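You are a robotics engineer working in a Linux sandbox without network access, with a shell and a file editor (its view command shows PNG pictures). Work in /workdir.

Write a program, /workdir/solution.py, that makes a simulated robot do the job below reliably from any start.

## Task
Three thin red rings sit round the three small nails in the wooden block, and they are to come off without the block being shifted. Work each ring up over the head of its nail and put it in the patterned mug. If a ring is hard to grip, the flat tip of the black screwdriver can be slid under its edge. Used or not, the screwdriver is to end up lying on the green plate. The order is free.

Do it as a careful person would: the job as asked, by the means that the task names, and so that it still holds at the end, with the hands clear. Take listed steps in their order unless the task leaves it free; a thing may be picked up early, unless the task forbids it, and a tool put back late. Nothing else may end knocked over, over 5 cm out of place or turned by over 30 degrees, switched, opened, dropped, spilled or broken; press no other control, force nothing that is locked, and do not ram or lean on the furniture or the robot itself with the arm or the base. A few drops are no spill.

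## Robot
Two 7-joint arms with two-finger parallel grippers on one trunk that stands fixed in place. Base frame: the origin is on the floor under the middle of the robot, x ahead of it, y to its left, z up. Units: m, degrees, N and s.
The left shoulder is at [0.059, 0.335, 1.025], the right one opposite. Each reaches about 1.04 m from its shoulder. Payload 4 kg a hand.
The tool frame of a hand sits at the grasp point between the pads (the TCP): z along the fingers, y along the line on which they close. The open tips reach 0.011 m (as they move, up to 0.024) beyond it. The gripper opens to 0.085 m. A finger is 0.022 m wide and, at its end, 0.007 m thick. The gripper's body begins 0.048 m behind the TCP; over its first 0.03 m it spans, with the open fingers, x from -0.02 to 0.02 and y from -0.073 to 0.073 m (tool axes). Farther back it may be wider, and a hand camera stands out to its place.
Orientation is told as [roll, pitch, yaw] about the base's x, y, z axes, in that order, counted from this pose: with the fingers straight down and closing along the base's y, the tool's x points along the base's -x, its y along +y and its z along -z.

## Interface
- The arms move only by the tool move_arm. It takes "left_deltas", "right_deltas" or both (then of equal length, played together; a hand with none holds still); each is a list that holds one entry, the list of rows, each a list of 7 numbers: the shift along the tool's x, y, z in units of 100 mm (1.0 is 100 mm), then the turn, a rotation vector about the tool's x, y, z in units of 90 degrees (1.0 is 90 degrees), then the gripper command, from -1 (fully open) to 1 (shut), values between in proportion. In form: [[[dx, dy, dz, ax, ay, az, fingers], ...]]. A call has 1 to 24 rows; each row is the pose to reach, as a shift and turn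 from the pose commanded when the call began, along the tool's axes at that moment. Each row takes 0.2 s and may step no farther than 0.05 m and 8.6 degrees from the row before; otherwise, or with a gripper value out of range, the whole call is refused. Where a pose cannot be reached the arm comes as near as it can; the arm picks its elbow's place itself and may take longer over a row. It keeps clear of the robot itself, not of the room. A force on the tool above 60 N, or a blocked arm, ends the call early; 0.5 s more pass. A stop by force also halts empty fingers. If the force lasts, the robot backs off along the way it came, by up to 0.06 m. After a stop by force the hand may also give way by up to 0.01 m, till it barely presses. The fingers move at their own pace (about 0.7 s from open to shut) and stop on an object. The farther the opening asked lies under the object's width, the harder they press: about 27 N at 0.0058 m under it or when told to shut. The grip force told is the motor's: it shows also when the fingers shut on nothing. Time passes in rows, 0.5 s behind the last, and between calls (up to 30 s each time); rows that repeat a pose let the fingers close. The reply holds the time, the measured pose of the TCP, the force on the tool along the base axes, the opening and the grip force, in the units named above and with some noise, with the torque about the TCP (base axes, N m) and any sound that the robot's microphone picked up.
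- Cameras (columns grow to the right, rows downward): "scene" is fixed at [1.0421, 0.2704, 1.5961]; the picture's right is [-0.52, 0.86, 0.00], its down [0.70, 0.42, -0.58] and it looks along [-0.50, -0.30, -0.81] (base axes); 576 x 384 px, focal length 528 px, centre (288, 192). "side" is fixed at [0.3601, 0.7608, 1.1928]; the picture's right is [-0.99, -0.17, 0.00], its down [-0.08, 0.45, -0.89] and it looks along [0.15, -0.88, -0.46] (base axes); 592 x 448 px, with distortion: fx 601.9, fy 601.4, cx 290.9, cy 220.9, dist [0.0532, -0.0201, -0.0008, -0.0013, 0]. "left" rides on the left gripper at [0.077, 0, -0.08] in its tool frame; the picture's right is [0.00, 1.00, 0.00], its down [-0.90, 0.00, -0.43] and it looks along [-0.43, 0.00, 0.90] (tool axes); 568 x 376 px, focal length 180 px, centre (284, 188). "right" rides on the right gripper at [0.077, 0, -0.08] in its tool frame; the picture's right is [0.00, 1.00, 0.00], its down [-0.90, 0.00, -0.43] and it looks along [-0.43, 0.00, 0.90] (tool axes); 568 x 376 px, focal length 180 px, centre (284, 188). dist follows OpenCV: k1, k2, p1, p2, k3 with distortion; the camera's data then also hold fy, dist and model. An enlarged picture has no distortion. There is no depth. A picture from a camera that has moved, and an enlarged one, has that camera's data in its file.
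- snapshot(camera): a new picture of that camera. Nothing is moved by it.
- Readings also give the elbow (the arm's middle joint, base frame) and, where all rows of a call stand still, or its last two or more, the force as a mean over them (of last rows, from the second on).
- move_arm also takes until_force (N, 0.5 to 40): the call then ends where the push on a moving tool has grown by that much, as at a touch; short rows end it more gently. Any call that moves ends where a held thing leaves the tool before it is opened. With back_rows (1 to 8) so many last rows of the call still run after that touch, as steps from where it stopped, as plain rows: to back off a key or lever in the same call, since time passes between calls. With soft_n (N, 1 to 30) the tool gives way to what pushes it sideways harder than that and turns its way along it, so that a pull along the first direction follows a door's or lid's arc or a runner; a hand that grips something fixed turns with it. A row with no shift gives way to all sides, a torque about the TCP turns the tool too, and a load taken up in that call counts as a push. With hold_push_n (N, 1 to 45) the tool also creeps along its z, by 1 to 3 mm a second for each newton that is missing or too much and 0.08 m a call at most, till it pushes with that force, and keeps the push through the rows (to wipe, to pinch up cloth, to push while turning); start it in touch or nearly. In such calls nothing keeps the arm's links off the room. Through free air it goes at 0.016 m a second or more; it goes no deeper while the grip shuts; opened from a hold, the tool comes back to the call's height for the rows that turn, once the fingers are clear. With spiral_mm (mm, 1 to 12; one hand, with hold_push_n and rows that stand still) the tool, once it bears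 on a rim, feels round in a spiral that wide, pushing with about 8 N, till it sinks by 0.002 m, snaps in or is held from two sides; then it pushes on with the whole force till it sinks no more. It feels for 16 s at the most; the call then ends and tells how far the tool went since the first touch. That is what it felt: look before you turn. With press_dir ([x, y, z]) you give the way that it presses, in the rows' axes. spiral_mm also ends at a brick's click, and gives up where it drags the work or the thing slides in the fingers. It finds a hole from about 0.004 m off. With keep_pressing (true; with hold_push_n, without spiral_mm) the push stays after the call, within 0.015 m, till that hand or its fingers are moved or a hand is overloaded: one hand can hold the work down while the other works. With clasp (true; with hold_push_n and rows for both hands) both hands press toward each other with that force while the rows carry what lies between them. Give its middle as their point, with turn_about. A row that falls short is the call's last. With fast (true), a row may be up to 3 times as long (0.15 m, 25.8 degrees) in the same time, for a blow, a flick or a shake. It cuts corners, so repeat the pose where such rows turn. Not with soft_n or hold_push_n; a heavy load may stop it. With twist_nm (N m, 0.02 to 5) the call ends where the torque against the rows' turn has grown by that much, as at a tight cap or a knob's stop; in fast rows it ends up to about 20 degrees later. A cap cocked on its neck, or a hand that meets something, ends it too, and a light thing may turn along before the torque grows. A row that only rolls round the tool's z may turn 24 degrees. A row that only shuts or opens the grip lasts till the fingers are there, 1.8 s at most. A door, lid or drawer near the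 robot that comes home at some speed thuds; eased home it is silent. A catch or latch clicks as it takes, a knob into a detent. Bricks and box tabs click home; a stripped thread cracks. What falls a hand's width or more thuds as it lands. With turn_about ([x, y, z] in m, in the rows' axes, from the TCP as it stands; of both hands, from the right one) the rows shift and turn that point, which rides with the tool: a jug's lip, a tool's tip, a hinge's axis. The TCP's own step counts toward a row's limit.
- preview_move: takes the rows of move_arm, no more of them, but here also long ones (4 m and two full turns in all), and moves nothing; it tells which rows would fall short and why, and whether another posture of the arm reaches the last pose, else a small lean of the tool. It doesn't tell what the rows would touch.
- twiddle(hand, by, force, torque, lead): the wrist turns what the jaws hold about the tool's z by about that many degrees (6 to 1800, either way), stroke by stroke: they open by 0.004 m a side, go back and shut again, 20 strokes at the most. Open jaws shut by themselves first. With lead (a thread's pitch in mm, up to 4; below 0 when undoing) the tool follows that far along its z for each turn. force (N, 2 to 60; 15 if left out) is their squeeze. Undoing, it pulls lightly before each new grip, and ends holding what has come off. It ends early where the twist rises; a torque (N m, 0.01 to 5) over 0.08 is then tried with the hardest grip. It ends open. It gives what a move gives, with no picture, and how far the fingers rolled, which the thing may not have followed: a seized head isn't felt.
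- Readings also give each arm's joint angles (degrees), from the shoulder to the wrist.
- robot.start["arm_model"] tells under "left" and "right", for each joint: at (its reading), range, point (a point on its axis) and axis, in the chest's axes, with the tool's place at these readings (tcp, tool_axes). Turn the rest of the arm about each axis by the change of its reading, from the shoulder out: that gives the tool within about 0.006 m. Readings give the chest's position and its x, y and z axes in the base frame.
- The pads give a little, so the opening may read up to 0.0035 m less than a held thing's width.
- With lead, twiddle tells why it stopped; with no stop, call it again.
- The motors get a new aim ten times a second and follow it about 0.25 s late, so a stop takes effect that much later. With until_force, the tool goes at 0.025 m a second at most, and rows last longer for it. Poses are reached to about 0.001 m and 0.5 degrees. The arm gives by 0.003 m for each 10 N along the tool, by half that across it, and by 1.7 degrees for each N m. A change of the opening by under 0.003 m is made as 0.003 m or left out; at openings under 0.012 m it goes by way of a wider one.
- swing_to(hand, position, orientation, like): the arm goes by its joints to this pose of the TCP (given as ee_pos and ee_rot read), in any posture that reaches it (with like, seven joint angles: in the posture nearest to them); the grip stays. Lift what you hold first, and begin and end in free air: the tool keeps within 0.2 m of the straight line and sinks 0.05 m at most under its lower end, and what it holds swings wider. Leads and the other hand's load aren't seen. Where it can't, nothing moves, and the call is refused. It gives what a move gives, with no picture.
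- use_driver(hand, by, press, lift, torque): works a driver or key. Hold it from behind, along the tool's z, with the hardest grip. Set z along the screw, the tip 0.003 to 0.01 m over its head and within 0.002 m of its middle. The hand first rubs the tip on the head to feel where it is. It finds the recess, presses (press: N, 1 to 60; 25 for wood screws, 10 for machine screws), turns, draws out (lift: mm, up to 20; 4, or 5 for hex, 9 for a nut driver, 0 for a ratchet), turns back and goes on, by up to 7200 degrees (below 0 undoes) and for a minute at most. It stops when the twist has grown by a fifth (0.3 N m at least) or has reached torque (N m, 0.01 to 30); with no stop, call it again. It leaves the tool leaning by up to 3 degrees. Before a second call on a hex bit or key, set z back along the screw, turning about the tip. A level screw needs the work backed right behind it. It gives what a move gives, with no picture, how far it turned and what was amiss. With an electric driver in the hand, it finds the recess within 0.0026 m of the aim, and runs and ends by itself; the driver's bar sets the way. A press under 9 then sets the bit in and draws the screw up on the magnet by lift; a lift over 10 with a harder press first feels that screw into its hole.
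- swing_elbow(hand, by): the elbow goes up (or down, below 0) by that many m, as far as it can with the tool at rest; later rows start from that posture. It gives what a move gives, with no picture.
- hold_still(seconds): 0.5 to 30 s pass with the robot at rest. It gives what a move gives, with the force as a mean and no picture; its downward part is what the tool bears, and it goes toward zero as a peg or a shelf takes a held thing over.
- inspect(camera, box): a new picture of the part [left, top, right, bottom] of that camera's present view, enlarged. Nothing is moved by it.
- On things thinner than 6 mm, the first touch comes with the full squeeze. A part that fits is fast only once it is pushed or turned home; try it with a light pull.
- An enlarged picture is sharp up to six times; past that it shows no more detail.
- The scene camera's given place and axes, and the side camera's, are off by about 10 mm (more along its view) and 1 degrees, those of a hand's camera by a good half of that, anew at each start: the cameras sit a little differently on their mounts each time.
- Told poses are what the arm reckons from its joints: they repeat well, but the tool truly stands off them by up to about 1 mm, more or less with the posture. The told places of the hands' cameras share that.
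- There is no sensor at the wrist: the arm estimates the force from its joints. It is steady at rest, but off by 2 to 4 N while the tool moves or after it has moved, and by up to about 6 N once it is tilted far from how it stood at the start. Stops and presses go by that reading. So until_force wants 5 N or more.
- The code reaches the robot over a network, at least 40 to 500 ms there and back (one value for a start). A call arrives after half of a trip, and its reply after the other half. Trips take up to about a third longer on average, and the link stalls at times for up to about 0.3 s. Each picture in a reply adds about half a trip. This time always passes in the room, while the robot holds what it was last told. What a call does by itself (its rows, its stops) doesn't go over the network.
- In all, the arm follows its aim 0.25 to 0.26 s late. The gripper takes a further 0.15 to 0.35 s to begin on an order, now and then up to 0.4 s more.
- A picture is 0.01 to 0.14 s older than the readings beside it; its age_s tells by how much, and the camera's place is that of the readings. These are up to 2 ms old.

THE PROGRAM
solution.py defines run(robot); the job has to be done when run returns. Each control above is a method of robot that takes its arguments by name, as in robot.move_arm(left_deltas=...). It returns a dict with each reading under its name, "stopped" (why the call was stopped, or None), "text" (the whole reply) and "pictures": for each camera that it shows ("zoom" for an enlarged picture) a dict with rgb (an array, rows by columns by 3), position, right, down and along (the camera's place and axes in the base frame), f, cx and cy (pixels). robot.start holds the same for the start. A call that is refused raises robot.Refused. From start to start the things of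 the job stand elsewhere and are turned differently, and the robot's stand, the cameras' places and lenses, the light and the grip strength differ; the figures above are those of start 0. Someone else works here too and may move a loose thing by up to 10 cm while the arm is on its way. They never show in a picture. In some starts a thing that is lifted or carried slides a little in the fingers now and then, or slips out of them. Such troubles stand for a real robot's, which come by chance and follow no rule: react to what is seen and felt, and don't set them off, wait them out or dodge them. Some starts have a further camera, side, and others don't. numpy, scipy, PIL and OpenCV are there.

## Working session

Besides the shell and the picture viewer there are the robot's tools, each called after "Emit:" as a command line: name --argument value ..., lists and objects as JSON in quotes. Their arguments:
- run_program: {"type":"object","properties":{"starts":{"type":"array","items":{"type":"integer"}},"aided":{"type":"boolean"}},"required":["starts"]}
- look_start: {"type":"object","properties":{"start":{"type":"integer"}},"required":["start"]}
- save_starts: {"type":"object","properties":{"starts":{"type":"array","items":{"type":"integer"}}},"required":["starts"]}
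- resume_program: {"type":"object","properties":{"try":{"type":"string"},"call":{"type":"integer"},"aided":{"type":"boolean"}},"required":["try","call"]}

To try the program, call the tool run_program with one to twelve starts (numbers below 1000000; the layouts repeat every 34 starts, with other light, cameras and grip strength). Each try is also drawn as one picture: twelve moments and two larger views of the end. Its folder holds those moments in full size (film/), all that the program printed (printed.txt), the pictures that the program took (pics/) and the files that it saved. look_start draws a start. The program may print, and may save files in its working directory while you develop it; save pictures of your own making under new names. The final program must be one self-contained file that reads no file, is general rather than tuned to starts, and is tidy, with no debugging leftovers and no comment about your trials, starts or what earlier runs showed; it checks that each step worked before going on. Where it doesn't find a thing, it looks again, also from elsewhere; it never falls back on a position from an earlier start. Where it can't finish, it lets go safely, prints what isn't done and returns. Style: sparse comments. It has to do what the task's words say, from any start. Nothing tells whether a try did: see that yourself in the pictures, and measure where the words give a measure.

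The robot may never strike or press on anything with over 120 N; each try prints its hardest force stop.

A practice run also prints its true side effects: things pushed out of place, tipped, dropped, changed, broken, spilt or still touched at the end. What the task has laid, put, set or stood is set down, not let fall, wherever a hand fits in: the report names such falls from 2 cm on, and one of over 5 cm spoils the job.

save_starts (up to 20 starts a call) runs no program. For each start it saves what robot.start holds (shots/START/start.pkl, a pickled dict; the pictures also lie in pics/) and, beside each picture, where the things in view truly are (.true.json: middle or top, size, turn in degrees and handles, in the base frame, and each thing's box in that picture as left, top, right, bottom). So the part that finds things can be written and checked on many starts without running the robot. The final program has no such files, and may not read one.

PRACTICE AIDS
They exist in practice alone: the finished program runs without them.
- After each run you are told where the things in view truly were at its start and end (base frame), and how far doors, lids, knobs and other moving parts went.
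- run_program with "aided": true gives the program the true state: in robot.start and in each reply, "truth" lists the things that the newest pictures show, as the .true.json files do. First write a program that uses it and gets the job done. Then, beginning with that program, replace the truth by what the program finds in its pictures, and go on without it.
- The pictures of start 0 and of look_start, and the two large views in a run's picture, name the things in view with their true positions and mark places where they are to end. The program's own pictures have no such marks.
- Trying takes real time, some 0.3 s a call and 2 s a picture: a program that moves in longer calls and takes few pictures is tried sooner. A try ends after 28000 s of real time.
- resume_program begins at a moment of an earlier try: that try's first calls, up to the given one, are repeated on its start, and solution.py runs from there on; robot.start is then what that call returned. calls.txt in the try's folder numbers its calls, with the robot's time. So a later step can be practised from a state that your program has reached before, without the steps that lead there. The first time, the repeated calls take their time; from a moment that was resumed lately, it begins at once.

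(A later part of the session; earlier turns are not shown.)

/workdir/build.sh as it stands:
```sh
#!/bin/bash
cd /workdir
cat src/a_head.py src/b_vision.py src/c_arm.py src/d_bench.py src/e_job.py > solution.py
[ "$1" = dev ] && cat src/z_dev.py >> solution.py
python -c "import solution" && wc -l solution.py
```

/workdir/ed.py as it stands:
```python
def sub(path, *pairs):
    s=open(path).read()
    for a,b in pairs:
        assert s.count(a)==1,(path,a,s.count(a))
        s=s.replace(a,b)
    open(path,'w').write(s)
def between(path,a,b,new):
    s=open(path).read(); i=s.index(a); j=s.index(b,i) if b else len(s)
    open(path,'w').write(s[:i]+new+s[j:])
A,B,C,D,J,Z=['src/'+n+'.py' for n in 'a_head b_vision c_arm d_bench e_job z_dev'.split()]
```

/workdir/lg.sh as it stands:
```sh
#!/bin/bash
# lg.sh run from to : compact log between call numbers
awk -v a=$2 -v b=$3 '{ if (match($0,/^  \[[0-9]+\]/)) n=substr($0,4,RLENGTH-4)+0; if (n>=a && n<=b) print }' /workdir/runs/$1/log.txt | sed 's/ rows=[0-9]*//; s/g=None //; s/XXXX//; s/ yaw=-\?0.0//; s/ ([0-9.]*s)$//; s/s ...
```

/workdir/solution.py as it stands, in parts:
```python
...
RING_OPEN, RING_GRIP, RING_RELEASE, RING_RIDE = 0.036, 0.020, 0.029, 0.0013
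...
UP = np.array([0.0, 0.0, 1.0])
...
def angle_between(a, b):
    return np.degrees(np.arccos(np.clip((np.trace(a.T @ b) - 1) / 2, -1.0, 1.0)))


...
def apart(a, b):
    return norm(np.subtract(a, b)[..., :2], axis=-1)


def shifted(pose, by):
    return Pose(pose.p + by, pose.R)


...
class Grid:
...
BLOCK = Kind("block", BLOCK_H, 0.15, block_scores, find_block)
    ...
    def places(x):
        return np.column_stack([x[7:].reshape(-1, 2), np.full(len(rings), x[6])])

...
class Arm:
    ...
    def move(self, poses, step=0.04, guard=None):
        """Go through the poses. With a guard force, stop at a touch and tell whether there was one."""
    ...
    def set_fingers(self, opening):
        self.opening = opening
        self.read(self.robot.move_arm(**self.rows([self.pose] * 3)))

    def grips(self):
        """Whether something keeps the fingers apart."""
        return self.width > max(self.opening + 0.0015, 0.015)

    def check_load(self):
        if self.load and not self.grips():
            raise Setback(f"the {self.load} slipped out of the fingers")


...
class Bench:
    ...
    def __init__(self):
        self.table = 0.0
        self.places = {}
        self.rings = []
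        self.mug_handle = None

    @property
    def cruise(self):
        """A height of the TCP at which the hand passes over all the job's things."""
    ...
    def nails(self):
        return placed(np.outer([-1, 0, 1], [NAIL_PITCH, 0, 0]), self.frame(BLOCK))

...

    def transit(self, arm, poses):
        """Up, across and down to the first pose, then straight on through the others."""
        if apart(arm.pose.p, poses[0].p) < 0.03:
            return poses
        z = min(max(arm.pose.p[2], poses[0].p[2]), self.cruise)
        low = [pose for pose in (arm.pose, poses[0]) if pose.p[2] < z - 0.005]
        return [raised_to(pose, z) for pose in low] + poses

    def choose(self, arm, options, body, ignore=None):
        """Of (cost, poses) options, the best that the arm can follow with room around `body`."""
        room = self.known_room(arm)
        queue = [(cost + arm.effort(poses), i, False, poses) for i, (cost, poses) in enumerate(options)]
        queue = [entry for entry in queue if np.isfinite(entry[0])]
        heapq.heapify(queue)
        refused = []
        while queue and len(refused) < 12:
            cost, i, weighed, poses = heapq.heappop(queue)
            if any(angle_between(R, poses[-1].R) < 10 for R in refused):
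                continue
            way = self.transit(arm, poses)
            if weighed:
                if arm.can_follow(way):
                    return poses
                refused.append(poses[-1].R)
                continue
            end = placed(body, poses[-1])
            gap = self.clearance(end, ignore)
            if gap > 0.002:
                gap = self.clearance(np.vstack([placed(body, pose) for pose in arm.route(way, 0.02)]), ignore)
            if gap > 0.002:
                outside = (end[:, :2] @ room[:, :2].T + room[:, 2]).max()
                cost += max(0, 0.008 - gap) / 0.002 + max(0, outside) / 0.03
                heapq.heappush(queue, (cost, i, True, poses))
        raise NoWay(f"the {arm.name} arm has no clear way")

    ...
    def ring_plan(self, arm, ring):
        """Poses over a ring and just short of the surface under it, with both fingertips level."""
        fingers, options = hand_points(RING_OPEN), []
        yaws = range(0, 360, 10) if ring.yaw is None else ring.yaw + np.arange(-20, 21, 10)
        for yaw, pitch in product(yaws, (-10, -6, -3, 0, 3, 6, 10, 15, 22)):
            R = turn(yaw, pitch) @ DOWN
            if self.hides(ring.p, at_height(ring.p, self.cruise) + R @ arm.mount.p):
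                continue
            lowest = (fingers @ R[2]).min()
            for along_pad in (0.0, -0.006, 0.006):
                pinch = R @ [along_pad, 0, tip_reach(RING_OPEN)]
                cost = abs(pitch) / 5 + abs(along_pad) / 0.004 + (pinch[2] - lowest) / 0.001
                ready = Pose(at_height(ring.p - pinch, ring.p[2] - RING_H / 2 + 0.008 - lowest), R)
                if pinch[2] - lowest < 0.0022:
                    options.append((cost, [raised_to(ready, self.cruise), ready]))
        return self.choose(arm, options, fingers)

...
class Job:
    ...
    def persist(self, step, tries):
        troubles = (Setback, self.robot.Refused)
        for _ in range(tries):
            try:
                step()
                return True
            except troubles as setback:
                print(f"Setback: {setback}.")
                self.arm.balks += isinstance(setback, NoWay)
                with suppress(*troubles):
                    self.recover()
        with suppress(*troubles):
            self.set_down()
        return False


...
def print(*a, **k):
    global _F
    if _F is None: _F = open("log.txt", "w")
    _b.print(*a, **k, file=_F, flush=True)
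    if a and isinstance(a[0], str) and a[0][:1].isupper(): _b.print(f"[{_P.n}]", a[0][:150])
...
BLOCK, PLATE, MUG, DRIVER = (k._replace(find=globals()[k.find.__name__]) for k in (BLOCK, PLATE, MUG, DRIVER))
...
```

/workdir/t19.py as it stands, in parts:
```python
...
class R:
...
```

Emit:
run_program --starts '[90,91,92,93]' --aided true

```text
start 90: the program ran to its end; ended at 625 s after 685 calls; force stops 0; side effects: none; picture: runs/028_start90/film.png
truly, at the start (base frame, m): hose washer middle [0.481, 0.028, 0.749], turned -135.0 degrees; mug middle [0.648, 0.105, 0.698], turned 168.0 degrees; hose washer middle [0.537, -0.028, 0.749], turned -135.0 degrees; hose washer middle [0.594, -0.085, 0.749], turned -90.0 degrees; flat screwdriver middle [0.471, -0.13, 0.673], turned 138.0 degrees; plate middle [0.775, -0.287, 0.669], turned 39.0 degrees; first nail middle [0.481, 0.028, 0.761], slid to 0.0 (shut 0.0, open 0.022); second nail middle [0.537, -0.028, 0.761], slid to 0.0 (shut 0.0, open 0.022); third nail middle [0.594, -0.085, 0.761], slid to 0.0 (shut 0.0, open 0.022); blocking with nails middle [0.537, -0.028, 0.702], turned -135.0 degrees; kettle lid middle [0.799, 0.31, 0.873], turned to -0.0 degrees (shut 0.0, open 82.0); kettle switch middle [0.689, 0.304, 0.696], turned to 0.0 degrees (shut 0.0, open 14.0); kettle middle [0.786, 0.285, 0.772], turned -115.0 degrees; plywood board middle [0.764, 0.057, 0.649], turned -135.0 degrees; kettle base middle [0.8, 0.313, 0.669], turned -115.0 degrees
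truly, at the end (base frame, m): hose washer middle [0.663, 0.104, 0.669], turned -101.0 degrees; mug middle [0.648, 0.106, 0.698], turned 168.0 degrees; hose washer middle [0.707, 0.141, 0.66], turned -145.0 degrees; hose washer middle [0.661, 0.108, 0.666], turned -82.0 degrees; flat screwdriver middle [0.783, -0.278, 0.687], turned 58.0 degrees; plate middle [0.774, -0.286, 0.669], turned 37.0 degrees; takeout box middle [0.254, 0.622, 0.76], turned -45.0 degrees; first nail middle [0.48, 0.027, 0.761], slid to -0.0 (shut 0.0, open 0.022); third nail middle [0.594, -0.086, 0.761], slid to -0.0 (shut 0.0, open 0.022); second nail middle [0.537, -0.029, 0.761], slid to -0.0 (shut 0.0, open 0.022); kettle lid middle [0.8, 0.312, 0.873], turned to -0.0 degrees (shut 0.0, open 82.0)
truly, parts that move: first nail slides from 0 (shut) to 22 (open) mm: 0 at the start, 0 to 0 on the way, -0 at the end; second nail slides from 0 (shut) to 22 (open) mm: 0 at the start, 0 to 0 on the way, -0 at the end; third nail slides from 0 (shut) to 22 (open) mm: 0 at the start, 0 to 0 on the way, -0 at the end; kettle lid turns from 0 (shut) to 82 (open) degrees: -0 at the start, -0 to -0 on the way, -0 at the end; kettle switch turns from 0 (shut) to 14 (open) degrees: 0 at the start, 0 to 0 on the way, 0 at the end; microwave time dial turns from 0 (shut) to 330 (open) degrees: -0 at the start, -0 to -0 on the way, -0 at the end
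[79] FAULT drop at
[83] Setback: the ring slipped out of the fingers.
[105] FAULT drop at
[107] Setback: the left arm stopped: stopped in row 4 (left hand): the held thing left the tool; the commanded pose is now the measured one.
[130] FAULT drop at
[134] Setback: the ring slipped out of the fingers.
[161] FAULT drop at
[165] Setback: the ring slipped out of the fingers.
[252] Setback: the fingers met something on the way to the ring.
[280] Setback: the fingers met something on the way to the ring.
[307] Setback: the fingers met something on the way to the ring.
[334] Setback: the fingers met something on the way to the ring.
[362] Setback: the fingers met something on the way to the ring.
[395] Setback: the fingers met something on the way to the ring.
[422] Setback: the fingers met something on the way to the ring.
[449] Setback: the fingers met something on the way to the ring.
[478] Setback: the fingers met something on the way to the ring.
[505] Setback: the fingers met something on the way to the ring.
[536] Setback: the fingers met something on the way to the ring.
[566] Setback: the fingers met something on the way to the ring.
[593] Setback: the fingers met something on the way to the ring.
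[618] Setback: the fingers met something on the way to the ring.
[645] Setback: the fingers met something on the way to the ring.
[675] Setback: the fingers met something on the way to the ring.
[685] Not done: only 2 of the three rings were put in the mug.

start 91: the program ran to its end; ended at 286 s after 219 calls; force stops 0; side effects: none; picture: runs/028_start91/film.png
truly, at the start (base frame, m): hose washer middle [0.481, 0.099, 0.749], turned -135.0 degrees; mug middle [0.696, 0.07, 0.698], turned -179.0 degrees; hose washer middle [0.537, 0.042, 0.749], turned -135.0 degrees; hose washer middle [0.594, -0.014, 0.749], turned -90.0 degrees; flat screwdriver middle [0.509, -0.085, 0.673], turned -45.0 degrees; plate middle [0.764, -0.141, 0.669], turned -135.0 degrees; first nail middle [0.481, 0.099, 0.761], slid to 0.0 (shut 0.0, open 0.022); second nail middle [0.537, 0.042, 0.761], slid to 0.0 (shut 0.0, open 0.022); third nail middle [0.594, -0.014, 0.761], slid to 0.0 (shut 0.0, open 0.022); blocking with nails middle [0.537, 0.042, 0.702], turned -135.0 degrees; kettle lid middle [0.799, 0.381, 0.873], turned to -0.0 degrees (shut 0.0, open 82.0); kettle switch middle [0.689, 0.375, 0.696], turned to 0.0 degrees (shut 0.0, open 14.0); kettle middle [0.786, 0.355, 0.772], turned -115.0 degrees; plywood board middle [0.764, 0.127, 0.649], turned -135.0 degrees
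truly, at the end (base frame, m): hose washer middle [0.712, 0.073, 0.669], turned -133.0 degrees; mug middle [0.697, 0.072, 0.698], turned -180.0 degrees; hose washer middle [0.71, 0.078, 0.666], turned 79.0 degrees; hose washer middle [0.727, 0.075, 0.671], turned -77.0 degrees; flat screwdriver middle [0.78, -0.141, 0.687], turned 2.0 degrees; plate middle [0.765, -0.14, 0.669], turned -137.0 degrees; first nail middle [0.481, 0.099, 0.761], slid to 0.0 (shut 0.0, open 0.022); second nail middle [0.537, 0.042, 0.761], slid to 0.0 (shut 0.0, open 0.022); kettle lid middle [0.798, 0.381, 0.873], turned to -0.0 degrees (shut 0.0, open 82.0)
truly, parts that move: first nail slides from 0 (shut) to 22 (open) mm: 0 at the start, 0 to 0 on the way, 0 at the end; second nail slides from 0 (shut) to 22 (open) mm: 0 at the start, 0 to 0 on the way, 0 at the end; third nail slides from 0 (shut) to 22 (open) mm: 0 at the start, 0 to 0 on the way, 0 at the end; kettle lid turns from 0 (shut) to 82 (open) degrees: -0 at the start, -0 to -0 on the way, -0 at the end; kettle switch turns from 0 (shut) to 14 (open) degrees: 0 at the start, 0 to 0 on the way, 0 at the end
[79] FAULT drop at
[81] Setback: the left arm fell short.
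[81] FAULT drop at
[84] Setback: the ring slipped out of the fingers.
[108] FAULT drop at
[112] Setback: the ring slipped out of the fingers.
[140] FAULT drop at
[142] Setback: the left arm fell short.

start 92: the program ran to its end; ended at 681 s after 803 calls; force stops 0; side effects: none; picture: runs/028_start92/film.png
truly, at the start (base frame, m): hose washer middle [0.552, 0.099, 0.749], turned -135.0 degrees; mug middle [0.744, 0.051, 0.698], turned -35.0 degrees; hose washer middle [0.608, 0.043, 0.749], turned -135.0 degrees; hose washer middle [0.665, -0.014, 0.749], turned -90.0 degrees; flat screwdriver middle [0.522, -0.073, 0.673], turned -45.0 degrees; plate middle [0.826, -0.216, 0.669], turned -141.0 degrees; first nail middle [0.552, 0.099, 0.761], slid to 0.0 (shut 0.0, open 0.022); second nail middle [0.608, 0.043, 0.761], slid to 0.0 (shut 0.0, open 0.022); blocking with nails middle [0.608, 0.043, 0.702], turned -135.0 degrees; third nail middle [0.665, -0.014, 0.761], slid to 0.0 (shut 0.0, open 0.022); kettle lid middle [0.869, 0.381, 0.873], turned to -0.0 degrees (shut 0.0, open 82.0); kettle switch middle [0.759, 0.375, 0.696], turned to 0.0 degrees (shut 0.0, open 14.0)
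truly, at the end (base frame, m): hose washer middle [0.732, 0.06, 0.669], turned -137.0 degrees; mug middle [0.743, 0.051, 0.698], turned -36.0 degrees; hose washer middle [0.734, 0.058, 0.666], turned 106.0 degrees; hose washer middle [0.564, 0.004, 0.66], turned 13.0 degrees; flat screwdriver middle [0.832, -0.203, 0.687], turned 76.0 degrees; plate middle [0.826, -0.216, 0.669], turned -142.0 degrees; first nail middle [0.552, 0.099, 0.761], slid to 0.0 (shut 0.0, open 0.022)
truly, parts that move: first nail slides from 0 (shut) to 22 (open) mm: 0 at the start, 0 to 0 on the way, 0 at the end; second nail slides from 0 (shut) to 22 (open) mm: 0 at the start, 0 to 0 on the way, 0 at the end; third nail slides from 0 (shut) to 22 (open) mm: 0 at the start, 0 to 0 on the way, 0 at the end; kettle lid turns from 0 (shut) to 82 (open) degrees: -0 at the start, -0 to -0 on the way, -0 at the end; kettle switch turns from 0 (shut) to 14 (open) degrees: 0 at the start, 0 to 0 on the way, 0 at the end; microwave time dial turns from 0 (shut) to 330 (open) degrees: -0 at the start, -0 to -0 on the way, -0 at the end
[49] MOVED t=62.9 flat screwdriver [0.827, -0.202, 0.689] 76.0 -> [0.832, -0.203, 0.687] 76.0
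[81] FAULT drop at
[83] Setback: the left arm fell short.
[83] FAULT drop at
[86] Setback: the ring slipped out of the fingers.
[109] FAULT drop at
[113] Setback: the ring slipped out of the fingers.
[140] FAULT drop at
[142] Setback: the left arm fell short.
[218] Setback: the left arm has no clear way.
[248] Setback: the right arm has no clear way.
[289] Setback: the left arm has no clear way.
[320] Setback: the right arm has no clear way.
[361] Setback: the left arm has no clear way.
[400] Setback: the left arm has no clear way.
[439] Setback: the left arm has no clear way.
[479] Setback: the left arm has no clear way.
[519] Setback: the left arm has no clear way.
[558] Setback: the left arm has no clear way.
[597] Setback: the left arm has no clear way.
[637] Setback: the left arm has no clear way.
[676] Setback: the left arm has no clear way.
[716] Setback: the left arm has no clear way.
[755] Setback: the left arm has no clear way.
[794] Setback: the left arm has no clear way.
[803] Not done: only 2 of the three rings were put in the mug.

start 93: the program ran to its end; ended at 341 s after 296 calls; force stops 0; side effects: hose washer on the floor; hose washer on the floor; hose washer was dropped, not set down; hose washer was dropped, not set down; picture: runs/028_start93/film.png
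truly, at the start (base frame, m): hose washer middle [0.481, 0.028, 0.749], turned -135.0 degrees; mug middle [0.515, 0.232, 0.698], turned 59.0 degrees; hose washer middle [0.537, -0.028, 0.749], turned -135.0 degrees; hose washer middle [0.594, -0.085, 0.749], turned -90.0 degrees; flat screwdriver middle [0.464, -0.134, 0.673], turned -51.0 degrees; plate middle [0.812, -0.208, 0.669], turned 50.0 degrees; first nail middle [0.481, 0.028, 0.761], slid to 0.0 (shut 0.0, open 0.022); second nail middle [0.537, -0.028, 0.761], slid to 0.0 (shut 0.0, open 0.022); third nail middle [0.594, -0.085, 0.761], slid to 0.0 (shut 0.0, open 0.022); kettle lid middle [0.799, 0.31, 0.873], turned to -0.0 degrees (shut 0.0, open 82.0); blocking with nails middle [0.537, -0.028, 0.702], turned -135.0 degrees; kettle switch middle [0.689, 0.304, 0.696], turned to 0.0 degrees (shut 0.0, open 14.0); kettle middle [0.786, 0.285, 0.772], turned -115.0 degrees; plywood board middle [0.764, 0.057, 0.649], turned -135.0 degrees; kettle base middle [0.8, 0.313, 0.669], turned -115.0 degrees
truly, at the end (base frame, m): hose washer middle [0.494, 0.272, 0.002], turned -57.0 degrees; mug middle [0.515, 0.232, 0.698], turned 59.0 degrees; hose washer middle [0.502, 0.222, 0.666], turned -145.0 degrees; hose washer middle [0.27, 0.045, 0.002], turned 176.0 degrees; flat screwdriver middle [0.819, -0.208, 0.688], turned 0.0 degrees; plate middle [0.813, -0.209, 0.669], turned 51.0 degrees; takeout box middle [0.254, 0.622, 0.76], turned -45.0 degrees; first nail middle [0.481, 0.029, 0.761], slid to -0.0 (shut 0.0, open 0.022); third nail middle [0.594, -0.085, 0.761], slid to 0.0 (shut 0.0, open 0.022); second nail middle [0.537, -0.028, 0.761], slid to 0.0 (shut 0.0, open 0.022); kettle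 lid middle [0.798, 0.31, 0.873], turned to -0.0 degrees (shut 0.0, open 82.0)
truly, parts that move: first nail slides from 0 (shut) to 22 (open) mm: 0 at the start, 0 to 0 on the way, -0 at the end; second nail slides from 0 (shut) to 22 (open) mm: 0 at the start, 0 to 0 on the way, 0 at the end; third nail slides from 0 (shut) to 22 (open) mm: 0 at the start, 0 to 0 on the way, 0 at the end; kettle lid turns from 0 (shut) to 82 (open) degrees: -0 at the start, -0 to -0 on the way, -0 at the end; kettle switch turns from 0 (shut) to 14 (open) degrees: 0 at the start, 0 to 0 on the way, 0 at the end; microwave time dial turns from 0 (shut) to 330 (open) degrees: -0 at the start, -0 to -0 on the way, -0 at the end
[79] FAULT drop at
[83] Setback: the ring slipped out of the fingers.
[106] FAULT drop at
[110] Setback: the ring slipped out of the fingers.
[131] Setback: the ring is not between the fingers.
[154] FAULT drop at
[158] Setback: the ring slipped out of the fingers.
[180] FAULT drop at
[184] Setback: the ring slipped out of the fingers.
[214] Setback: the left arm stopped: stopped in row 1 (left hand): the held thing left the tool; the commanded pose is now the measured one.
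[296] Not sure: a ring slipped and was not found again. It may have fallen into the mug.
```

```bash
cd /workdir; ./lg.sh 028_start90 226 281 150 | grep -v "find_block\|preview"; echo ------; ./lg.sh 028_start93 110 132 150 | grep -v "find_block\|preview"; echo ...; ./lg.sh 028_start93 196 218 150 | grep -v "find_block\|preview"
```

```text
  [226] t=274.3 l p=[0.6631, 0.1016, 0.7349] r=[-0.1, -0.1, 120.3] F=[-0.6, 0.4, 0.1] w=0.0288 f=0.1 j7=37.1
  [227] t=275.9 l p=[0.6631, 0.1016, 0.7349] r=[-0.1, -0.1, 120.3] F=[-0.6, 0.3, 0.1] w=0.0196 f=0.0 j7=37.1
  [228] t=277.6 l p=[0.6635, 0.1025, 0.7783] r=[-0.1, 0.0, 119.8] F=[0.8, 1.7, -0.7] w=0.0199 f=0.1 j7=37.6
  [229] t=278.9 l p=[0.6635, 0.102, 0.825] r=[-0.1, 0.0, 119.8] F=[-1.0, -0.2, -1.3] w=0.0199 f=0.1 j7=37.7
search_rings []
  vantage: [0.5299 0.016  0.9285] stance [100.   0.   0.]
  [231] t=280.9 l p=[0.5299, 0.0157, 0.9285] r=[-0.2, 0.1, 99.9] F=[-1.1, -0.2, -1.4] w=0.0199 f=0.1 j7=41.7
  [233] find_mug s=0.02 -> [0.6623 0.104  0.7395] gr=0.0 sup=0.89 ERR [-1.4  2.3]
  [235] find_ring s=0.015 -> None
  vantage: [0.621  0.1174 0.9285] stance [160.   0.   0.]
  [237] t=284.5 l p=[0.6214, 0.1177, 0.9276] r=[0.4, -0.2, 160.2] F=[-1.4, 0.5, 0.9] w=0.0199 f=0.1 j7=2.1
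  [239] find_mug s=0.02 -> [0.6633 0.1025 0.7395] gr=0.0 sup=0.87 ERR [-0.4  0.8]
  [241] find_ring s=0.015 -> [0.7066 0.1419 0.6603] gr=-0.2 sup=1.00 ERR [-0.4  0.9]
pick_ring []
  [242] t=286.9 l p=[0.6212, 0.1177, 0.9279] r=[0.3, -0.1, 160.1] F=[-1.1, 0.6, 0.9] w=0.036 f=0.0 j7=2.2
locate ['mug']
  vantage: [0.621  0.1179 0.9285] stance [160.   0.   0.]
  [244] t=288.1 l p=[0.6204, 0.1181, 0.9294] r=[-0.2, 0.1, 160.0] F=[-1.1, 0.5, 1.2] w=0.036 f=0.0 j7=1.9
  [245] find_mug s=0.02 -> [0.6633 0.1025 0.7395] gr=0.0 sup=0.88 ERR [-0.4  0.8]
  ring_plan: [0.7074 0.1428 0.6902] stance [-130.   -2.   -2.]
  [248] t=293.2 l p=[0.7071, 0.1431, 0.8248] r=[-0.3, -3.0, -130.0] F=[-0.1, 1.2, -0.3] w=0.036 f=0.0 j7=-57.6
  [249] find_ring s=0.015 -> [0.7072 0.1405 0.6603] gr=-0.3 sup=0.85 ERR [ 0.2 -0.5]
  ring_plan: [0.708  0.1414 0.6902] stance [-130.   -2.   -2.]
  [251] t=295.5 l p=[0.7078, 0.142, 0.8136] r=[0.1, -3.0, -130.0] F=[-1.0, 1.2, 0.0] w=0.036 f=0.0 j7=-57.2
  [252] t=297.9 l g=8 p=[0.7081, 0.141, 0.7843] r=[0.3, -2.3, -130.0] F=[-1.0, 1.0, -0.2] w=0.036 f=0.0 j7=-57.0 STOP  9 : touch
Setback: the fingers met something on the way to the ring.
recover []
  [253] t=299.0 l p=[0.7076, 0.1412, 0.7847] r=[0.0, -2.6, -130.0] F=[-0.8, 0.2, 2.6] w=0.036 f=0.2 j7=-57.1
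  [254] t=300.2 l p=[0.7084, 0.1422, 0.8243] r=[0.0, -3.0, -129.9] F=[0.5, 1.5, -0.6] w=0.036 f=0.3 j7=-57.7
search_rings []
  vantage: [ 0.4955 -0.0437  0.9285] stance [-160.    0.    0.]
  [256] t=303.6 l p=[0.4959, -0.0433, 0.9295] r=[0.0, -0.1, -159.9] F=[-1.1, 1.2, -0.1] w=0.036 f=0.1 j7=-54.3
  [258] find_mug s=0.02 -> None
  [259] find_mug s=0.13 -> None
  [261] find_ring s=0.015 -> None
  [262] find_ring s=0.015 -> None
  vantage: [0.6288 0.0736 0.9285] stance [-140.    0.    0.]
  [264] t=307.5 l p=[0.6282, 0.0723, 0.9282] r=[0.0, -0.1, -140.3] F=[-0.1, 0.3, -0.3] w=0.036 f=0.2 j7=-56.8
  [266] find_mug s=0.02 -> [0.6628 0.103  0.7395] gr=0.0 sup=0.86 ERR [-0.9  1.3]
  [268] find_ring s=0.015 -> [0.7062 0.1415 0.6603] gr=-0.2 sup=1.00 ERR [-0.8  0.5]
  [269] find_ring s=0.015 -> None
pick_ring []
  [270] t=310.5 l p=[0.6284, 0.0722, 0.9287] r=[0.0, -0.1, -140.3] F=[-0.2, 0.1, 0.0] w=0.036 f=0.2 j7=-56.8
locate ['mug']
  vantage: [0.6283 0.0741 0.9285] stance [-140.    0.    0.]
  [272] t=311.7 l p=[0.6294, 0.0747, 0.9279] r=[0.0, -0.1, -139.8] F=[0.5, 0.1, -0.5] w=0.036 f=0.1 j7=-57.0
  [273] find_mug s=0.02 -> [0.6633 0.1025 0.7395] gr=0.0 sup=0.88 ERR [-0.4  0.8]
  ring_plan: [0.707  0.1424 0.6902] stance [-130.   -2.   -2.]
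  [276] t=314.9 l p=[0.7065, 0.1422, 0.8263] r=[0.3, -3.1, -129.9] F=[-0.6, 0.9, 1.0] w=0.036 f=0.0 j7=-57.9
  [277] find_ring s=0.015 -> [0.7072 0.1408 0.6603] gr=-0.3 sup=0.78 ERR [ 0.2 -0.2]
  ring_plan: [0.708  0.1417 0.6902] stance [-130.   -2.   -2.]
  [279] t=317.2 l p=[0.7077, 0.1419, 0.8139] r=[-0.2, -2.9, -129.8] F=[0.3, 0.7, 0.7] w=0.036 f=0.3 j7=-58.1
  [280] t=319.4 l g=8 p=[0.7086, 0.1417, 0.7848] r=[-0.1, -2.6, -130.0] F=[-1.1, 0.0, 1.4] w=0.036 f=0.0 j7=-57.7 STOP  8 : touch
Setback: the fingers met something on the way to the ring.
recover []
  [281] t=320.6 l p=[0.7085, 0.1417, 0.7848] r=[-0.2, -2.6, -130.0] F=[-0.7, 0.0, 1.2] w=0.036 f=0.1 j7=-57.7
------
  [110] t=125.3 l p=[0.4895, -0.0763, 0.8054] r=[-0.2, -0.1, 120.0] F=[0.7, -1.1, 1.0] w=0.0199 f=0.1 j7=9.2
Setback: the ring slipped out of the fingers.
recover []
  [111] t=126.9 l p=[0.4896, -0.0763, 0.8054] r=[-0.2, -0.1, 120.0] F=[0.7, -1.0, 1.1] w=0.0279 f=0.1 j7=9.2
  [112] t=127.8 l p=[0.4903, -0.0757, 0.8252] r=[-0.1, -0.1, 120.0] F=[0.8, -0.5, 0.1] w=0.0279 f=0.0 j7=9.5
search_rings []
  vantage: [0.5142 0.0111 0.9281] stance [120.   0.   0.]
  [114] t=129.5 l p=[0.5133, 0.0108, 0.9279] r=[0.1, 0.0, 120.0] F=[-0.5, -1.2, -0.6] w=0.0279 f=0.1 j7=18.4
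  [116] find_mug s=0.02 -> None
  [117] find_mug s=0.13 -> None
  [119] find_ring s=0.015 -> [ 0.4885 -0.0753  0.6599] gr=-0.3 sup=1.00 ERR [-1.5 -0.3]
  [120] find_ring s=0.015 -> [ 0.5931 -0.0831  0.7489] gr=-0.2 sup=1.00 ERR [-0.9  0.9]
pick_ring []
  [121] t=132.0 l p=[0.5136, 0.0106, 0.9277] r=[0.0, -0.1, 120.1] F=[-0.1, -1.6, -0.6] w=0.0359 f=0.1 j7=18.2
  ring_plan: [ 0.4846 -0.0799  0.6892] stance [50.  0.  0.]
  [123] t=135.7 l p=[0.4849, -0.0804, 0.8248] r=[0.1, 0.2, 50.1] F=[-0.3, 1.0, 0.0] w=0.0359 f=0.0 j7=69.7
  [124] find_ring s=0.015 -> [ 0.4885 -0.0744  0.6599] gr=-0.3 sup=1.00 ERR [-1.5  0.6]
  ring_plan: [ 0.4838 -0.0799  0.6898] stance [50.  2.  2.]
  [126] t=137.5 l p=[0.4839, -0.0799, 0.8135] r=[-0.2, -2.9, 49.9] F=[-0.1, -0.3, 0.9] w=0.0359 f=0.1 j7=67.1
  [127] t=142.7 l g=8 p=[0.4841, -0.0791, 0.6995] r=[0.0, -3.4, 49.9] F=[-0.2, -0.6, 2.1] w=0.0359 f=0.1 j7=63.9
  [128] t=143.7 l g=8 p=[0.4834, -0.0803, 0.6897] r=[-0.1, -2.9, 49.9] F=[-0.1, -1.2, 1.3] w=0.0359 f=0.2 j7=63.8
  [129] t=146.8 l g=5 p=[0.4842, -0.0808, 0.6816] r=[-0.1, -2.9, 49.9] F=[0.0, -1.0, 2.5] w=0.0359 f=0.3 j7=63.8 STOP  13 : touch
  [130] t=147.6 l p=[0.4833, -0.0792, 0.6823] r=[-0.1, -2.9, 49.9] F=[-0.3, -1.1, 0.3] w=0.0359 f=0.1 j7=63.7
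  [131] t=149.3 l p=[0.4833, -0.0798, 0.6825] r=[-0.1, -2.9, 49.9] F=[0.3, -1.2, 1.5] w=0.0199 f=0.1 j7=63.7
Setback: the ring is not between the fingers.
recover []
  [132] t=150.9 l p=[0.4833, -0.0798, 0.6824] r=[-0.1, -2.9, 49.9] F=[0.3, -1.2, 1.2] w=0.0279 f=0.1 j7=63.7
...
  [196] t=235.3 l p=[0.4766, 0.2042, 0.928] r=[0.0, 0.3, 139.4] F=[0.4, -1.0, -0.1] w=0.0357 f=0.0 j7=19.4
  [197] t=236.4 l p=[0.4628, 0.2364, 0.9282] r=[-0.1, -0.1, 159.8] F=[-0.4, -1.0, 0.1] w=0.0357 f=0.0 j7=4.9
  [198] find_mug s=0.02 -> [0.5069 0.2205 0.7391] gr=0.0 sup=0.82 ERR [0.2 2.2]
  ring_plan: [0.5666 0.2376 0.6903] stance [170.  -6.   1.]
  [201] t=240.2 l p=[0.567, 0.2376, 0.8255] r=[-0.1, -6.2, 169.9] F=[-1.0, -0.4, -0.6] w=0.0357 f=0.0 j7=-1.0
  [202] find_ring s=0.015 -> [0.5597 0.2372 0.6599] gr=-0.3 sup=1.00 ERR [-1.3  0.2]
  ring_plan: [0.5668 0.2359 0.6898] stance [170.  -3.   1.]
  [204] t=242.9 l p=[0.5663, 0.2358, 0.8116] r=[-0.1, -3.1, 169.9] F=[-0.1, -0.6, 0.8] w=0.0357 f=0.1 j7=-1.3
  [205] t=248.8 l g=8 p=[0.5673, 0.2354, 0.701] r=[0.0, -2.7, 170.4] F=[-0.4, -1.3, 1.0] w=0.0357 f=0.0 j7=-1.7
  [206] t=249.8 l g=8 p=[0.567, 0.2357, 0.6891] r=[0.4, -3.3, 169.9] F=[-0.4, -0.8, 0.4] w=0.0357 f=0.0 j7=-0.9
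  [207] t=252.8 l g=5 p=[0.5674, 0.2358, 0.6816] r=[-0.1, -3.1, 169.9] F=[0.4, -0.2, 1.7] w=0.0357 f=0.1 j7=-1.4 STOP  12 : touch
  [208] t=253.6 l p=[0.5662, 0.2361, 0.6826] r=[-0.1, -3.1, 169.9] F=[0.0, -1.0, -0.4] w=0.0357 f=0.0 j7=-1.4
  [209] t=255.1 l p=[0.5675, 0.2354, 0.6833] r=[0.0, -3.1, 169.9] F=[0.0, -1.4, 0.9] w=0.0244 f=14.5 j7=-1.3
  [210] t=256.7 l p=[0.5672, 0.2362, 0.6893] r=[-0.1, -3.1, 169.9] F=[-1.3, -0.9, -0.9] w=0.0244 f=14.3 j7=-1.3
  [211] t=259.4 l g=6 p=[0.5675, 0.2353, 0.7178] r=[-0.1, -3.1, 169.9] F=[-0.7, -1.5, -1.5] w=0.0244 f=14.4 j7=-1.4
drop_ring []
  [212] t=261.1 l p=[0.5663, 0.2353, 0.8249] r=[-0.1, -3.2, 169.9] F=[0.1, -0.1, -0.6] w=0.0244 f=14.8 j7=-1.3
  mug_plan: [0.5069 0.2205 0.7771] stance [150.   0.   0.]
  [214] t=262.7 l p=[0.5607, 0.2353, 0.8253] r=[0.0, -2.7, 168.4] F=[0.1, -0.1, 0.8] w=0.0195 f=0.0 j7=-0.3 STOP  1 : the held thing left the tool
Setback: the left arm stopped:  1 : the held thing left the tool; the commanded pose is now the measured one.
recover []
  [215] t=264.3 l p=[0.5609, 0.2352, 0.8253] r=[0.0, -2.6, 168.4] F=[0.1, -0.2, 0.6] w=0.0275 f=0.0 j7=-0.3
search_rings []
  vantage: [0.5022 0.0011 0.9281] stance [140.   0.   0.]
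  [217] t=266.6 l p=[0.5018, 0.0012, 0.9277] r=[-0.3, -0.4, 139.9] F=[-1.0, 0.6, 0.8] w=0.0275 f=0.1 j7=-1.3
```

View /workdir/runs/028_start90/film.png

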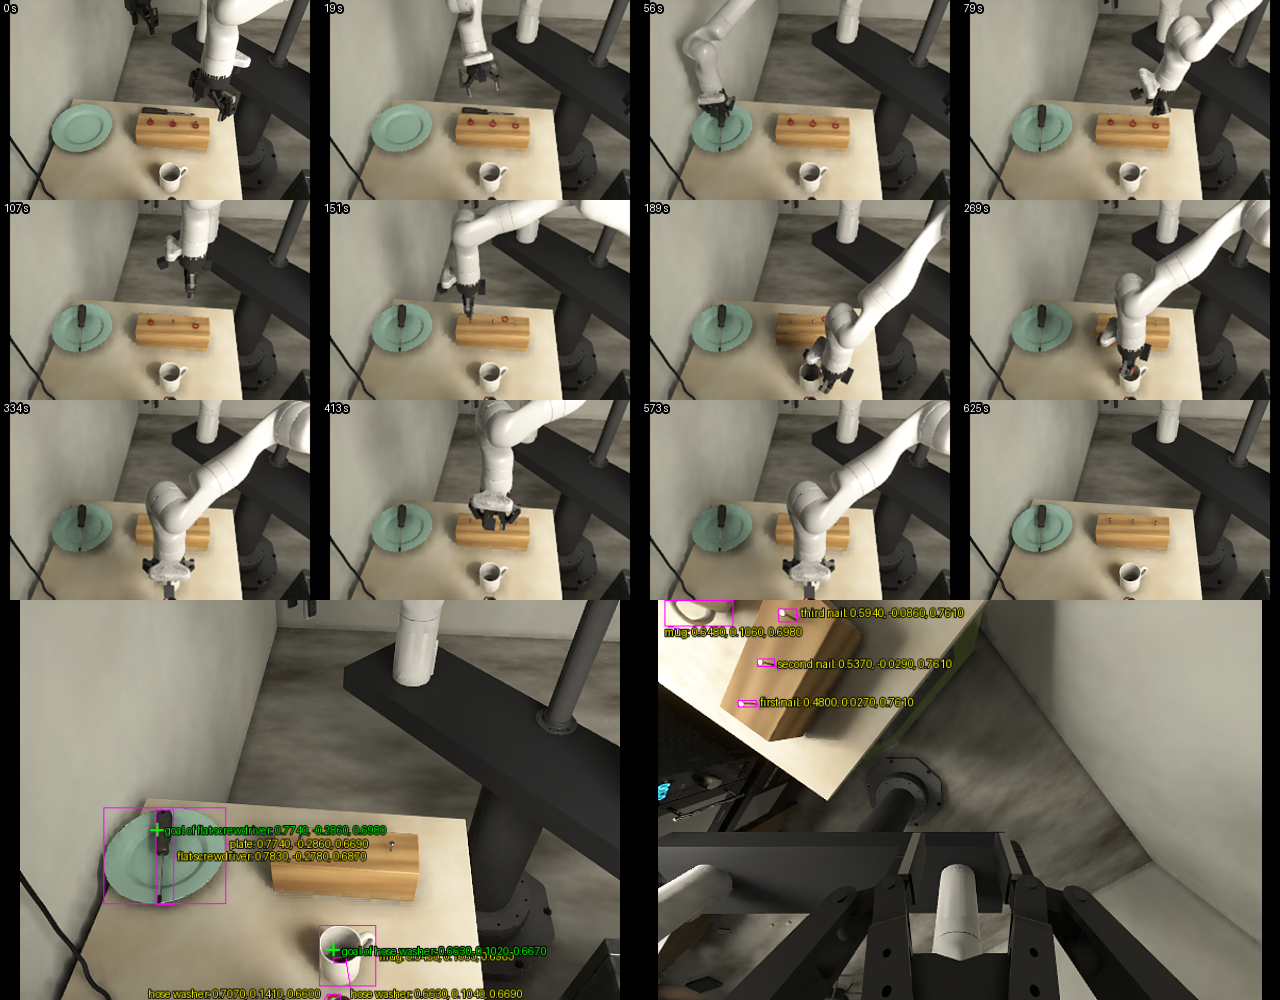

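```bash
cd /workdir && python - <<'E'
from ed import *
sub(D,('''        self.mug_handle = None

''','''        self.mug_handle = None
        self.mishaps = []

'''),
('''                cost += max(0, 0.008 - gap) / 0.002 + max(0, outside) / 0.03
''','''                cost += max(0, 0.008 - gap) / 0.002 + max(0, outside) / 0.03 + self.mistrust(poses)
'''),
('''    def transit(self''','''    def mistrust(self, poses):
        """A cost for holding the hand as it was held when something went wrong at the same place."""
        return sum(max(0, 3 - angle_between(mishap.R, poses[-1].R) / 30) for mishap in self.mishaps
                   if min(apart(mishap.p, [pose.p for pose in poses[-2:]])) < 0.03)

    def transit(self'''),
("        yaws = range(0, 360, 10) if ring.yaw is None else ring.yaw + np.arange(-20, 21, 10)\n",
"""        yaws = self.places[BLOCK].yaw + np.arange(0, 360, 10)
        if ring.yaw is not None:
            yaws = ring.yaw + np.arange(-20, 21, 10)
"""))
sub(J,('''                self.arm.balks += isinstance(setback, NoWay)
''','''                if isinstance(setback, NoWay):
                    self.arm.balks += 1
                elif self.arm.grips() or not self.arm.load:
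                    self.bench.mishaps.append(self.arm.pose)
'''))
E
./build.sh dev && cat > exp/cock.txt <<'E'
_drop = Job.drop_ring
_OFFS = [(0.0055, 0), (-0.0055, 0), (0, 0.006), (0.007, 0), (-0.004, 0.004)]
def _faulty(self):
    arm = self.arm
    if _OFFS and min(apart(self.bench.nails(), arm.pose.p)) < 0.012:
        off = _OFFS.pop(0); print(f"FAULT cock {off}")
        arm.move([shifted(arm.pose, arm.pose.R[:, :2] @ off), shifted(arm.pose, arm.pose.R[:, :2] @ off - 0.006 * UP)], 0.002)
        arm.set_fingers(0.04); arm.move([shifted(arm.pose, 0.02 * UP)]); arm.set_fingers(RING_GRIP); arm.check_load()
    _drop(self)
Job.drop_ring = _faulty
E
cat exp/cock.txt >> solution.py; python t24.py 9 18 | grep block
```

```text
1322 solution.py
9 block   3  3  0  3  3  0
18 block   3  3  0  -  - 10
```

Emit:
run_program --starts '[94,95,96]' --aided true

```text
start 94: the program ran to its end; ended at 509 s after 557 calls; force stops 0; side effects: none; picture: runs/029_start94/film.png
truly, at the start (base frame, m): hose washer middle [0.445, 0.134, 0.749], turned -135.0 degrees; mug middle [0.477, 0.343, 0.698], turned 23.0 degrees; hose washer middle [0.502, 0.078, 0.749], turned -135.0 degrees; hose washer middle [0.559, 0.021, 0.749], turned -90.0 degrees; flat screwdriver middle [0.398, 0.042, 0.673], turned -38.0 degrees; plate middle [0.737, -0.168, 0.669], turned 55.0 degrees; first nail middle [0.445, 0.134, 0.761], slid to 0.0 (shut 0.0, open 0.022); second nail middle [0.502, 0.078, 0.761], slid to 0.0 (shut 0.0, open 0.022); third nail middle [0.559, 0.021, 0.761], slid to 0.0 (shut 0.0, open 0.022); kettle lid middle [0.763, 0.416, 0.873], turned to -0.0 degrees (shut 0.0, open 82.0); blocking with nails middle [0.502, 0.078, 0.702], turned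 -135.0 degrees; kettle switch middle [0.653, 0.41, 0.696], turned to 0.0 degrees (shut 0.0, open 14.0); kettle middle [0.751, 0.391, 0.772], turned -115.0 degrees
truly, at the end (base frame, m): hose washer middle [0.466, 0.321, 0.676], turned -70.0 degrees; mug middle [0.477, 0.343, 0.698], turned 23.0 degrees; hose washer middle [0.463, 0.353, 0.666], turned 24.0 degrees; hose washer middle [0.561, 0.024, 0.765], turned -49.0 degrees; flat screwdriver middle [0.739, -0.175, 0.688], turned -45.0 degrees; plate middle [0.736, -0.169, 0.669], turned 56.0 degrees; first nail middle [0.446, 0.134, 0.761], slid to 0.0 (shut 0.0, open 0.022); second nail middle [0.502, 0.078, 0.761], slid to -0.0 (shut 0.0, open 0.022); kettle lid middle [0.763, 0.416, 0.873], turned to -0.0 degrees (shut 0.0, open 82.0); blocking with nails middle [0.502, 0.078, 0.702], turned -135.0 degrees; kettle switch middle [0.653, 0.41, 0.696], turned to 0.0 degrees (shut 0.0, open 14.0)
truly, parts that move: first nail slides from 0 (shut) to 22 (open) mm: 0 at the start, 0 to 0 on the way, 0 at the end; second nail slides from 0 (shut) to 22 (open) mm: 0 at the start, 0 to 0 on the way, -0 at the end; third nail slides from 0 (shut) to 22 (open) mm: 0 at the start, 0 to 0 on the way, -0 at the end; kettle lid turns from 0 (shut) to 82 (open) degrees: -0 at the start, -0 to -0 on the way, -0 at the end; kettle switch turns from 0 (shut) to 14 (open) degrees: 0 at the start, 0 to 0 on the way, 0 at the end; microwave time dial turns from 0 (shut) to 330 (open) degrees: -0 at the start, -0 to -0 on the way, -0 at the end
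[78] FAULT cock (0.0055, 0)
[82] Setback: the ring slipped out of the fingers.
[134] FAULT cock (-0.0055, 0)
[138] Setback: the ring slipped out of the fingers.
[186] FAULT cock (0, 0.006)
[190] Setback: the ring slipped out of the fingers.
[212] Setback: the left arm has no clear way.
[233] Setback: the left arm has no clear way.
[254] Setback: the left arm has no clear way.
[275] Setback: the left arm has no clear way.
[296] Setback: the left arm has no clear way.
[317] Setback: the left arm has no clear way.
[338] Setback: the left arm has no clear way.
[359] Setback: the left arm has no clear way.
[380] Setback: the left arm has no clear way.
[401] Setback: the left arm has no clear way.
[422] Setback: the left arm has no clear way.
[443] Setback: the left arm has no clear way.
[464] Setback: the left arm has no clear way.
[485] Setback: the left arm has no clear way.
[506] Setback: the left arm has no clear way.
[527] Setback: the left arm has no clear way.
[548] Setback: the left arm has no clear way.
[557] Not done: only 2 of the three rings were put in the mug.

start 95: the program ran to its end; ended at 452 s after 344 calls; force stops 0; side effects: none; picture: runs/029_start95/film.png
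truly, at the start (base frame, m): hose washer middle [0.481, 0.17, 0.749], turned -135.0 degrees; mug middle [0.522, 0.356, 0.698], turned 68.0 degrees; hose washer middle [0.537, 0.113, 0.749], turned -135.0 degrees; hose washer middle [0.594, 0.057, 0.749], turned -90.0 degrees; flat screwdriver middle [0.457, -0.001, 0.673], turned -44.0 degrees; plate middle [0.788, -0.059, 0.669], turned 126.0 degrees; kettle lid middle [0.798, 0.451, 0.873], turned to -0.0 degrees (shut 0.0, open 82.0); kettle switch middle [0.689, 0.445, 0.696], turned to 0.0 degrees (shut 0.0, open 14.0); kettle middle [0.786, 0.426, 0.772], turned -115.0 degrees; first nail middle [0.481, 0.17, 0.761], slid to 0.0 (shut 0.0, open 0.022); third nail middle [0.594, 0.057, 0.761], slid to 0.0 (shut 0.0, open 0.022); second nail middle [0.537, 0.113, 0.761], slid to 0.0 (shut 0.0, open 0.022); kettle base middle [0.799, 0.455, 0.669], turned -115.0 degrees; blocking with nails middle [0.537, 0.113, 0.702], turned -135.0 degrees; plywood board middle [0.764, 0.198, 0.649], turned -135.0 degrees
truly, at the end (base frame, m): hose washer middle [0.519, 0.329, 0.676], turned -75.0 degrees; mug middle [0.522, 0.357, 0.698], turned 67.0 degrees; hose washer middle [0.512, 0.365, 0.676], turned 15.0 degrees; hose washer middle [0.521, 0.356, 0.674], turned 50.0 degrees; flat screwdriver middle [0.788, -0.043, 0.687], turned 90.0 degrees; plate middle [0.789, -0.058, 0.669], turned 127.0 degrees; first nail middle [0.481, 0.17, 0.761], slid to -0.0 (shut 0.0, open 0.022); second nail middle [0.537, 0.114, 0.761], slid to 0.0 (shut 0.0, open 0.022); blocking with nails middle [0.537, 0.114, 0.702], turned -135.0 degrees; third nail middle [0.594, 0.057, 0.761], slid to 0.0 (shut 0.0, open 0.022)
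truly, parts that move: kettle lid turns from 0 (shut) to 82 (open) degrees: -0 at the start, -0 to -0 on the way, -0 at the end; kettle switch turns from 0 (shut) to 14 (open) degrees: 0 at the start, 0 to 0 on the way, 0 at the end; first nail slides from 0 (shut) to 22 (open) mm: 0 at the start, 0 to 0 on the way, -0 at the end; third nail slides from 0 (shut) to 22 (open) mm: 0 at the start, 0 to 0 on the way, 0 at the end; second nail slides from 0 (shut) to 22 (open) mm: 0 at the start, 0 to 0 on the way, 0 at the end; microwave time dial turns from 0 (shut) to 330 (open) degrees: -0 at the start, -0 to -0 on the way, -0 at the end
[57] MOVED t=56.4 flat screwdriver [0.457, -0.001, 0.673] -44.0 -> [0.527, -0.065, 0.673] -43.0
[60] Setback: the handle is not between the fingers.
[137] FAULT cock (0.0055, 0)
[141] Setback: the ring slipped out of the fingers.
[195] FAULT cock (-0.0055, 0)
[199] Setback: the ring slipped out of the fingers.
[226] Setback: the ring is not between the fingers.
[273] FAULT cock (0, 0.006)
[277] Setback: the ring slipped out of the fingers.
[296] Setback: the ring is not between the fingers.

start 96: the program ran to its end; ended at 365 s after 301 calls; force stops 1, the hardest at 60 N; side effects: none; picture: runs/029_start96/film.png
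truly, at the start (base frame, m): hose washer middle [0.481, 0.099, 0.749], turned -135.0 degrees; mug middle [0.678, 0.128, 0.698], turned -82.0 degrees; hose washer middle [0.537, 0.042, 0.749], turned -135.0 degrees; hose washer middle [0.594, -0.014, 0.749], turned -90.0 degrees; flat screwdriver middle [0.509, -0.085, 0.673], turned -45.0 degrees; plate middle [0.764, -0.141, 0.669], turned -135.0 degrees; first nail middle [0.481, 0.099, 0.761], slid to 0.0 (shut 0.0, open 0.022); second nail middle [0.537, 0.042, 0.761], slid to 0.0 (shut 0.0, open 0.022); third nail middle [0.594, -0.014, 0.761], slid to 0.0 (shut 0.0, open 0.022); blocking with nails middle [0.537, 0.042, 0.702], turned -135.0 degrees; kettle lid middle [0.799, 0.381, 0.873], turned to -0.0 degrees (shut 0.0, open 82.0); kettle switch middle [0.689, 0.375, 0.696], turned to 0.0 degrees (shut 0.0, open 14.0); kettle middle [0.786, 0.355, 0.772], turned -115.0 degrees
truly, at the end (base frame, m): hose washer middle [0.677, 0.144, 0.672], turned -102.0 degrees; mug middle [0.678, 0.128, 0.698], turned -82.0 degrees; hose washer middle [0.66, 0.143, 0.666], turned -73.0 degrees; hose washer middle [0.676, 0.144, 0.668], turned -47.0 degrees; flat screwdriver middle [0.77, -0.143, 0.688], turned -1.0 degrees; plate middle [0.764, -0.141, 0.669], turned -135.0 degrees; first nail middle [0.481, 0.1, 0.761], slid to 0.0 (shut 0.0, open 0.022); second nail middle [0.538, 0.043, 0.761], slid to 0.0 (shut 0.0, open 0.022); kettle lid middle [0.798, 0.381, 0.873], turned to -0.0 degrees (shut 0.0, open 82.0)
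truly, parts that move: first nail slides from 0 (shut) to 22 (open) mm: 0 at the start, 0 to 0 on the way, 0 at the end; second nail slides from 0 (shut) to 22 (open) mm: 0 at the start, 0 to 0 on the way, 0 at the end; third nail slides from 0 (shut) to 22 (open) mm: 0 at the start, 0 to 0 on the way, -0 at the end; kettle lid turns from 0 (shut) to 82 (open) degrees: -0 at the start, -0 to -0 on the way, -0 at the end; kettle switch turns from 0 (shut) to 14 (open) degrees: 0 at the start, 0 to 0 on the way, 0 at the end; microwave time dial turns from 0 (shut) to 330 (open) degrees: -0 at the start, -0 to -0 on the way, -0 at the end
[79] FAULT cock (0.0055, 0)
[83] Setback: the ring slipped out of the fingers.
[142] FAULT cock (-0.0055, 0)
[146] Setback: the ring slipped out of the fingers.
[174] Setback: the ring is not between the fingers.
[224] FAULT cock (0, 0.006)
[228] Setback: the ring slipped out of the fingers.
[253] Setback: the left arm stopped: stopped in row 16 (left hand): the force on the tool passed its limit at 60 N (the readings are from after the stop); t
```

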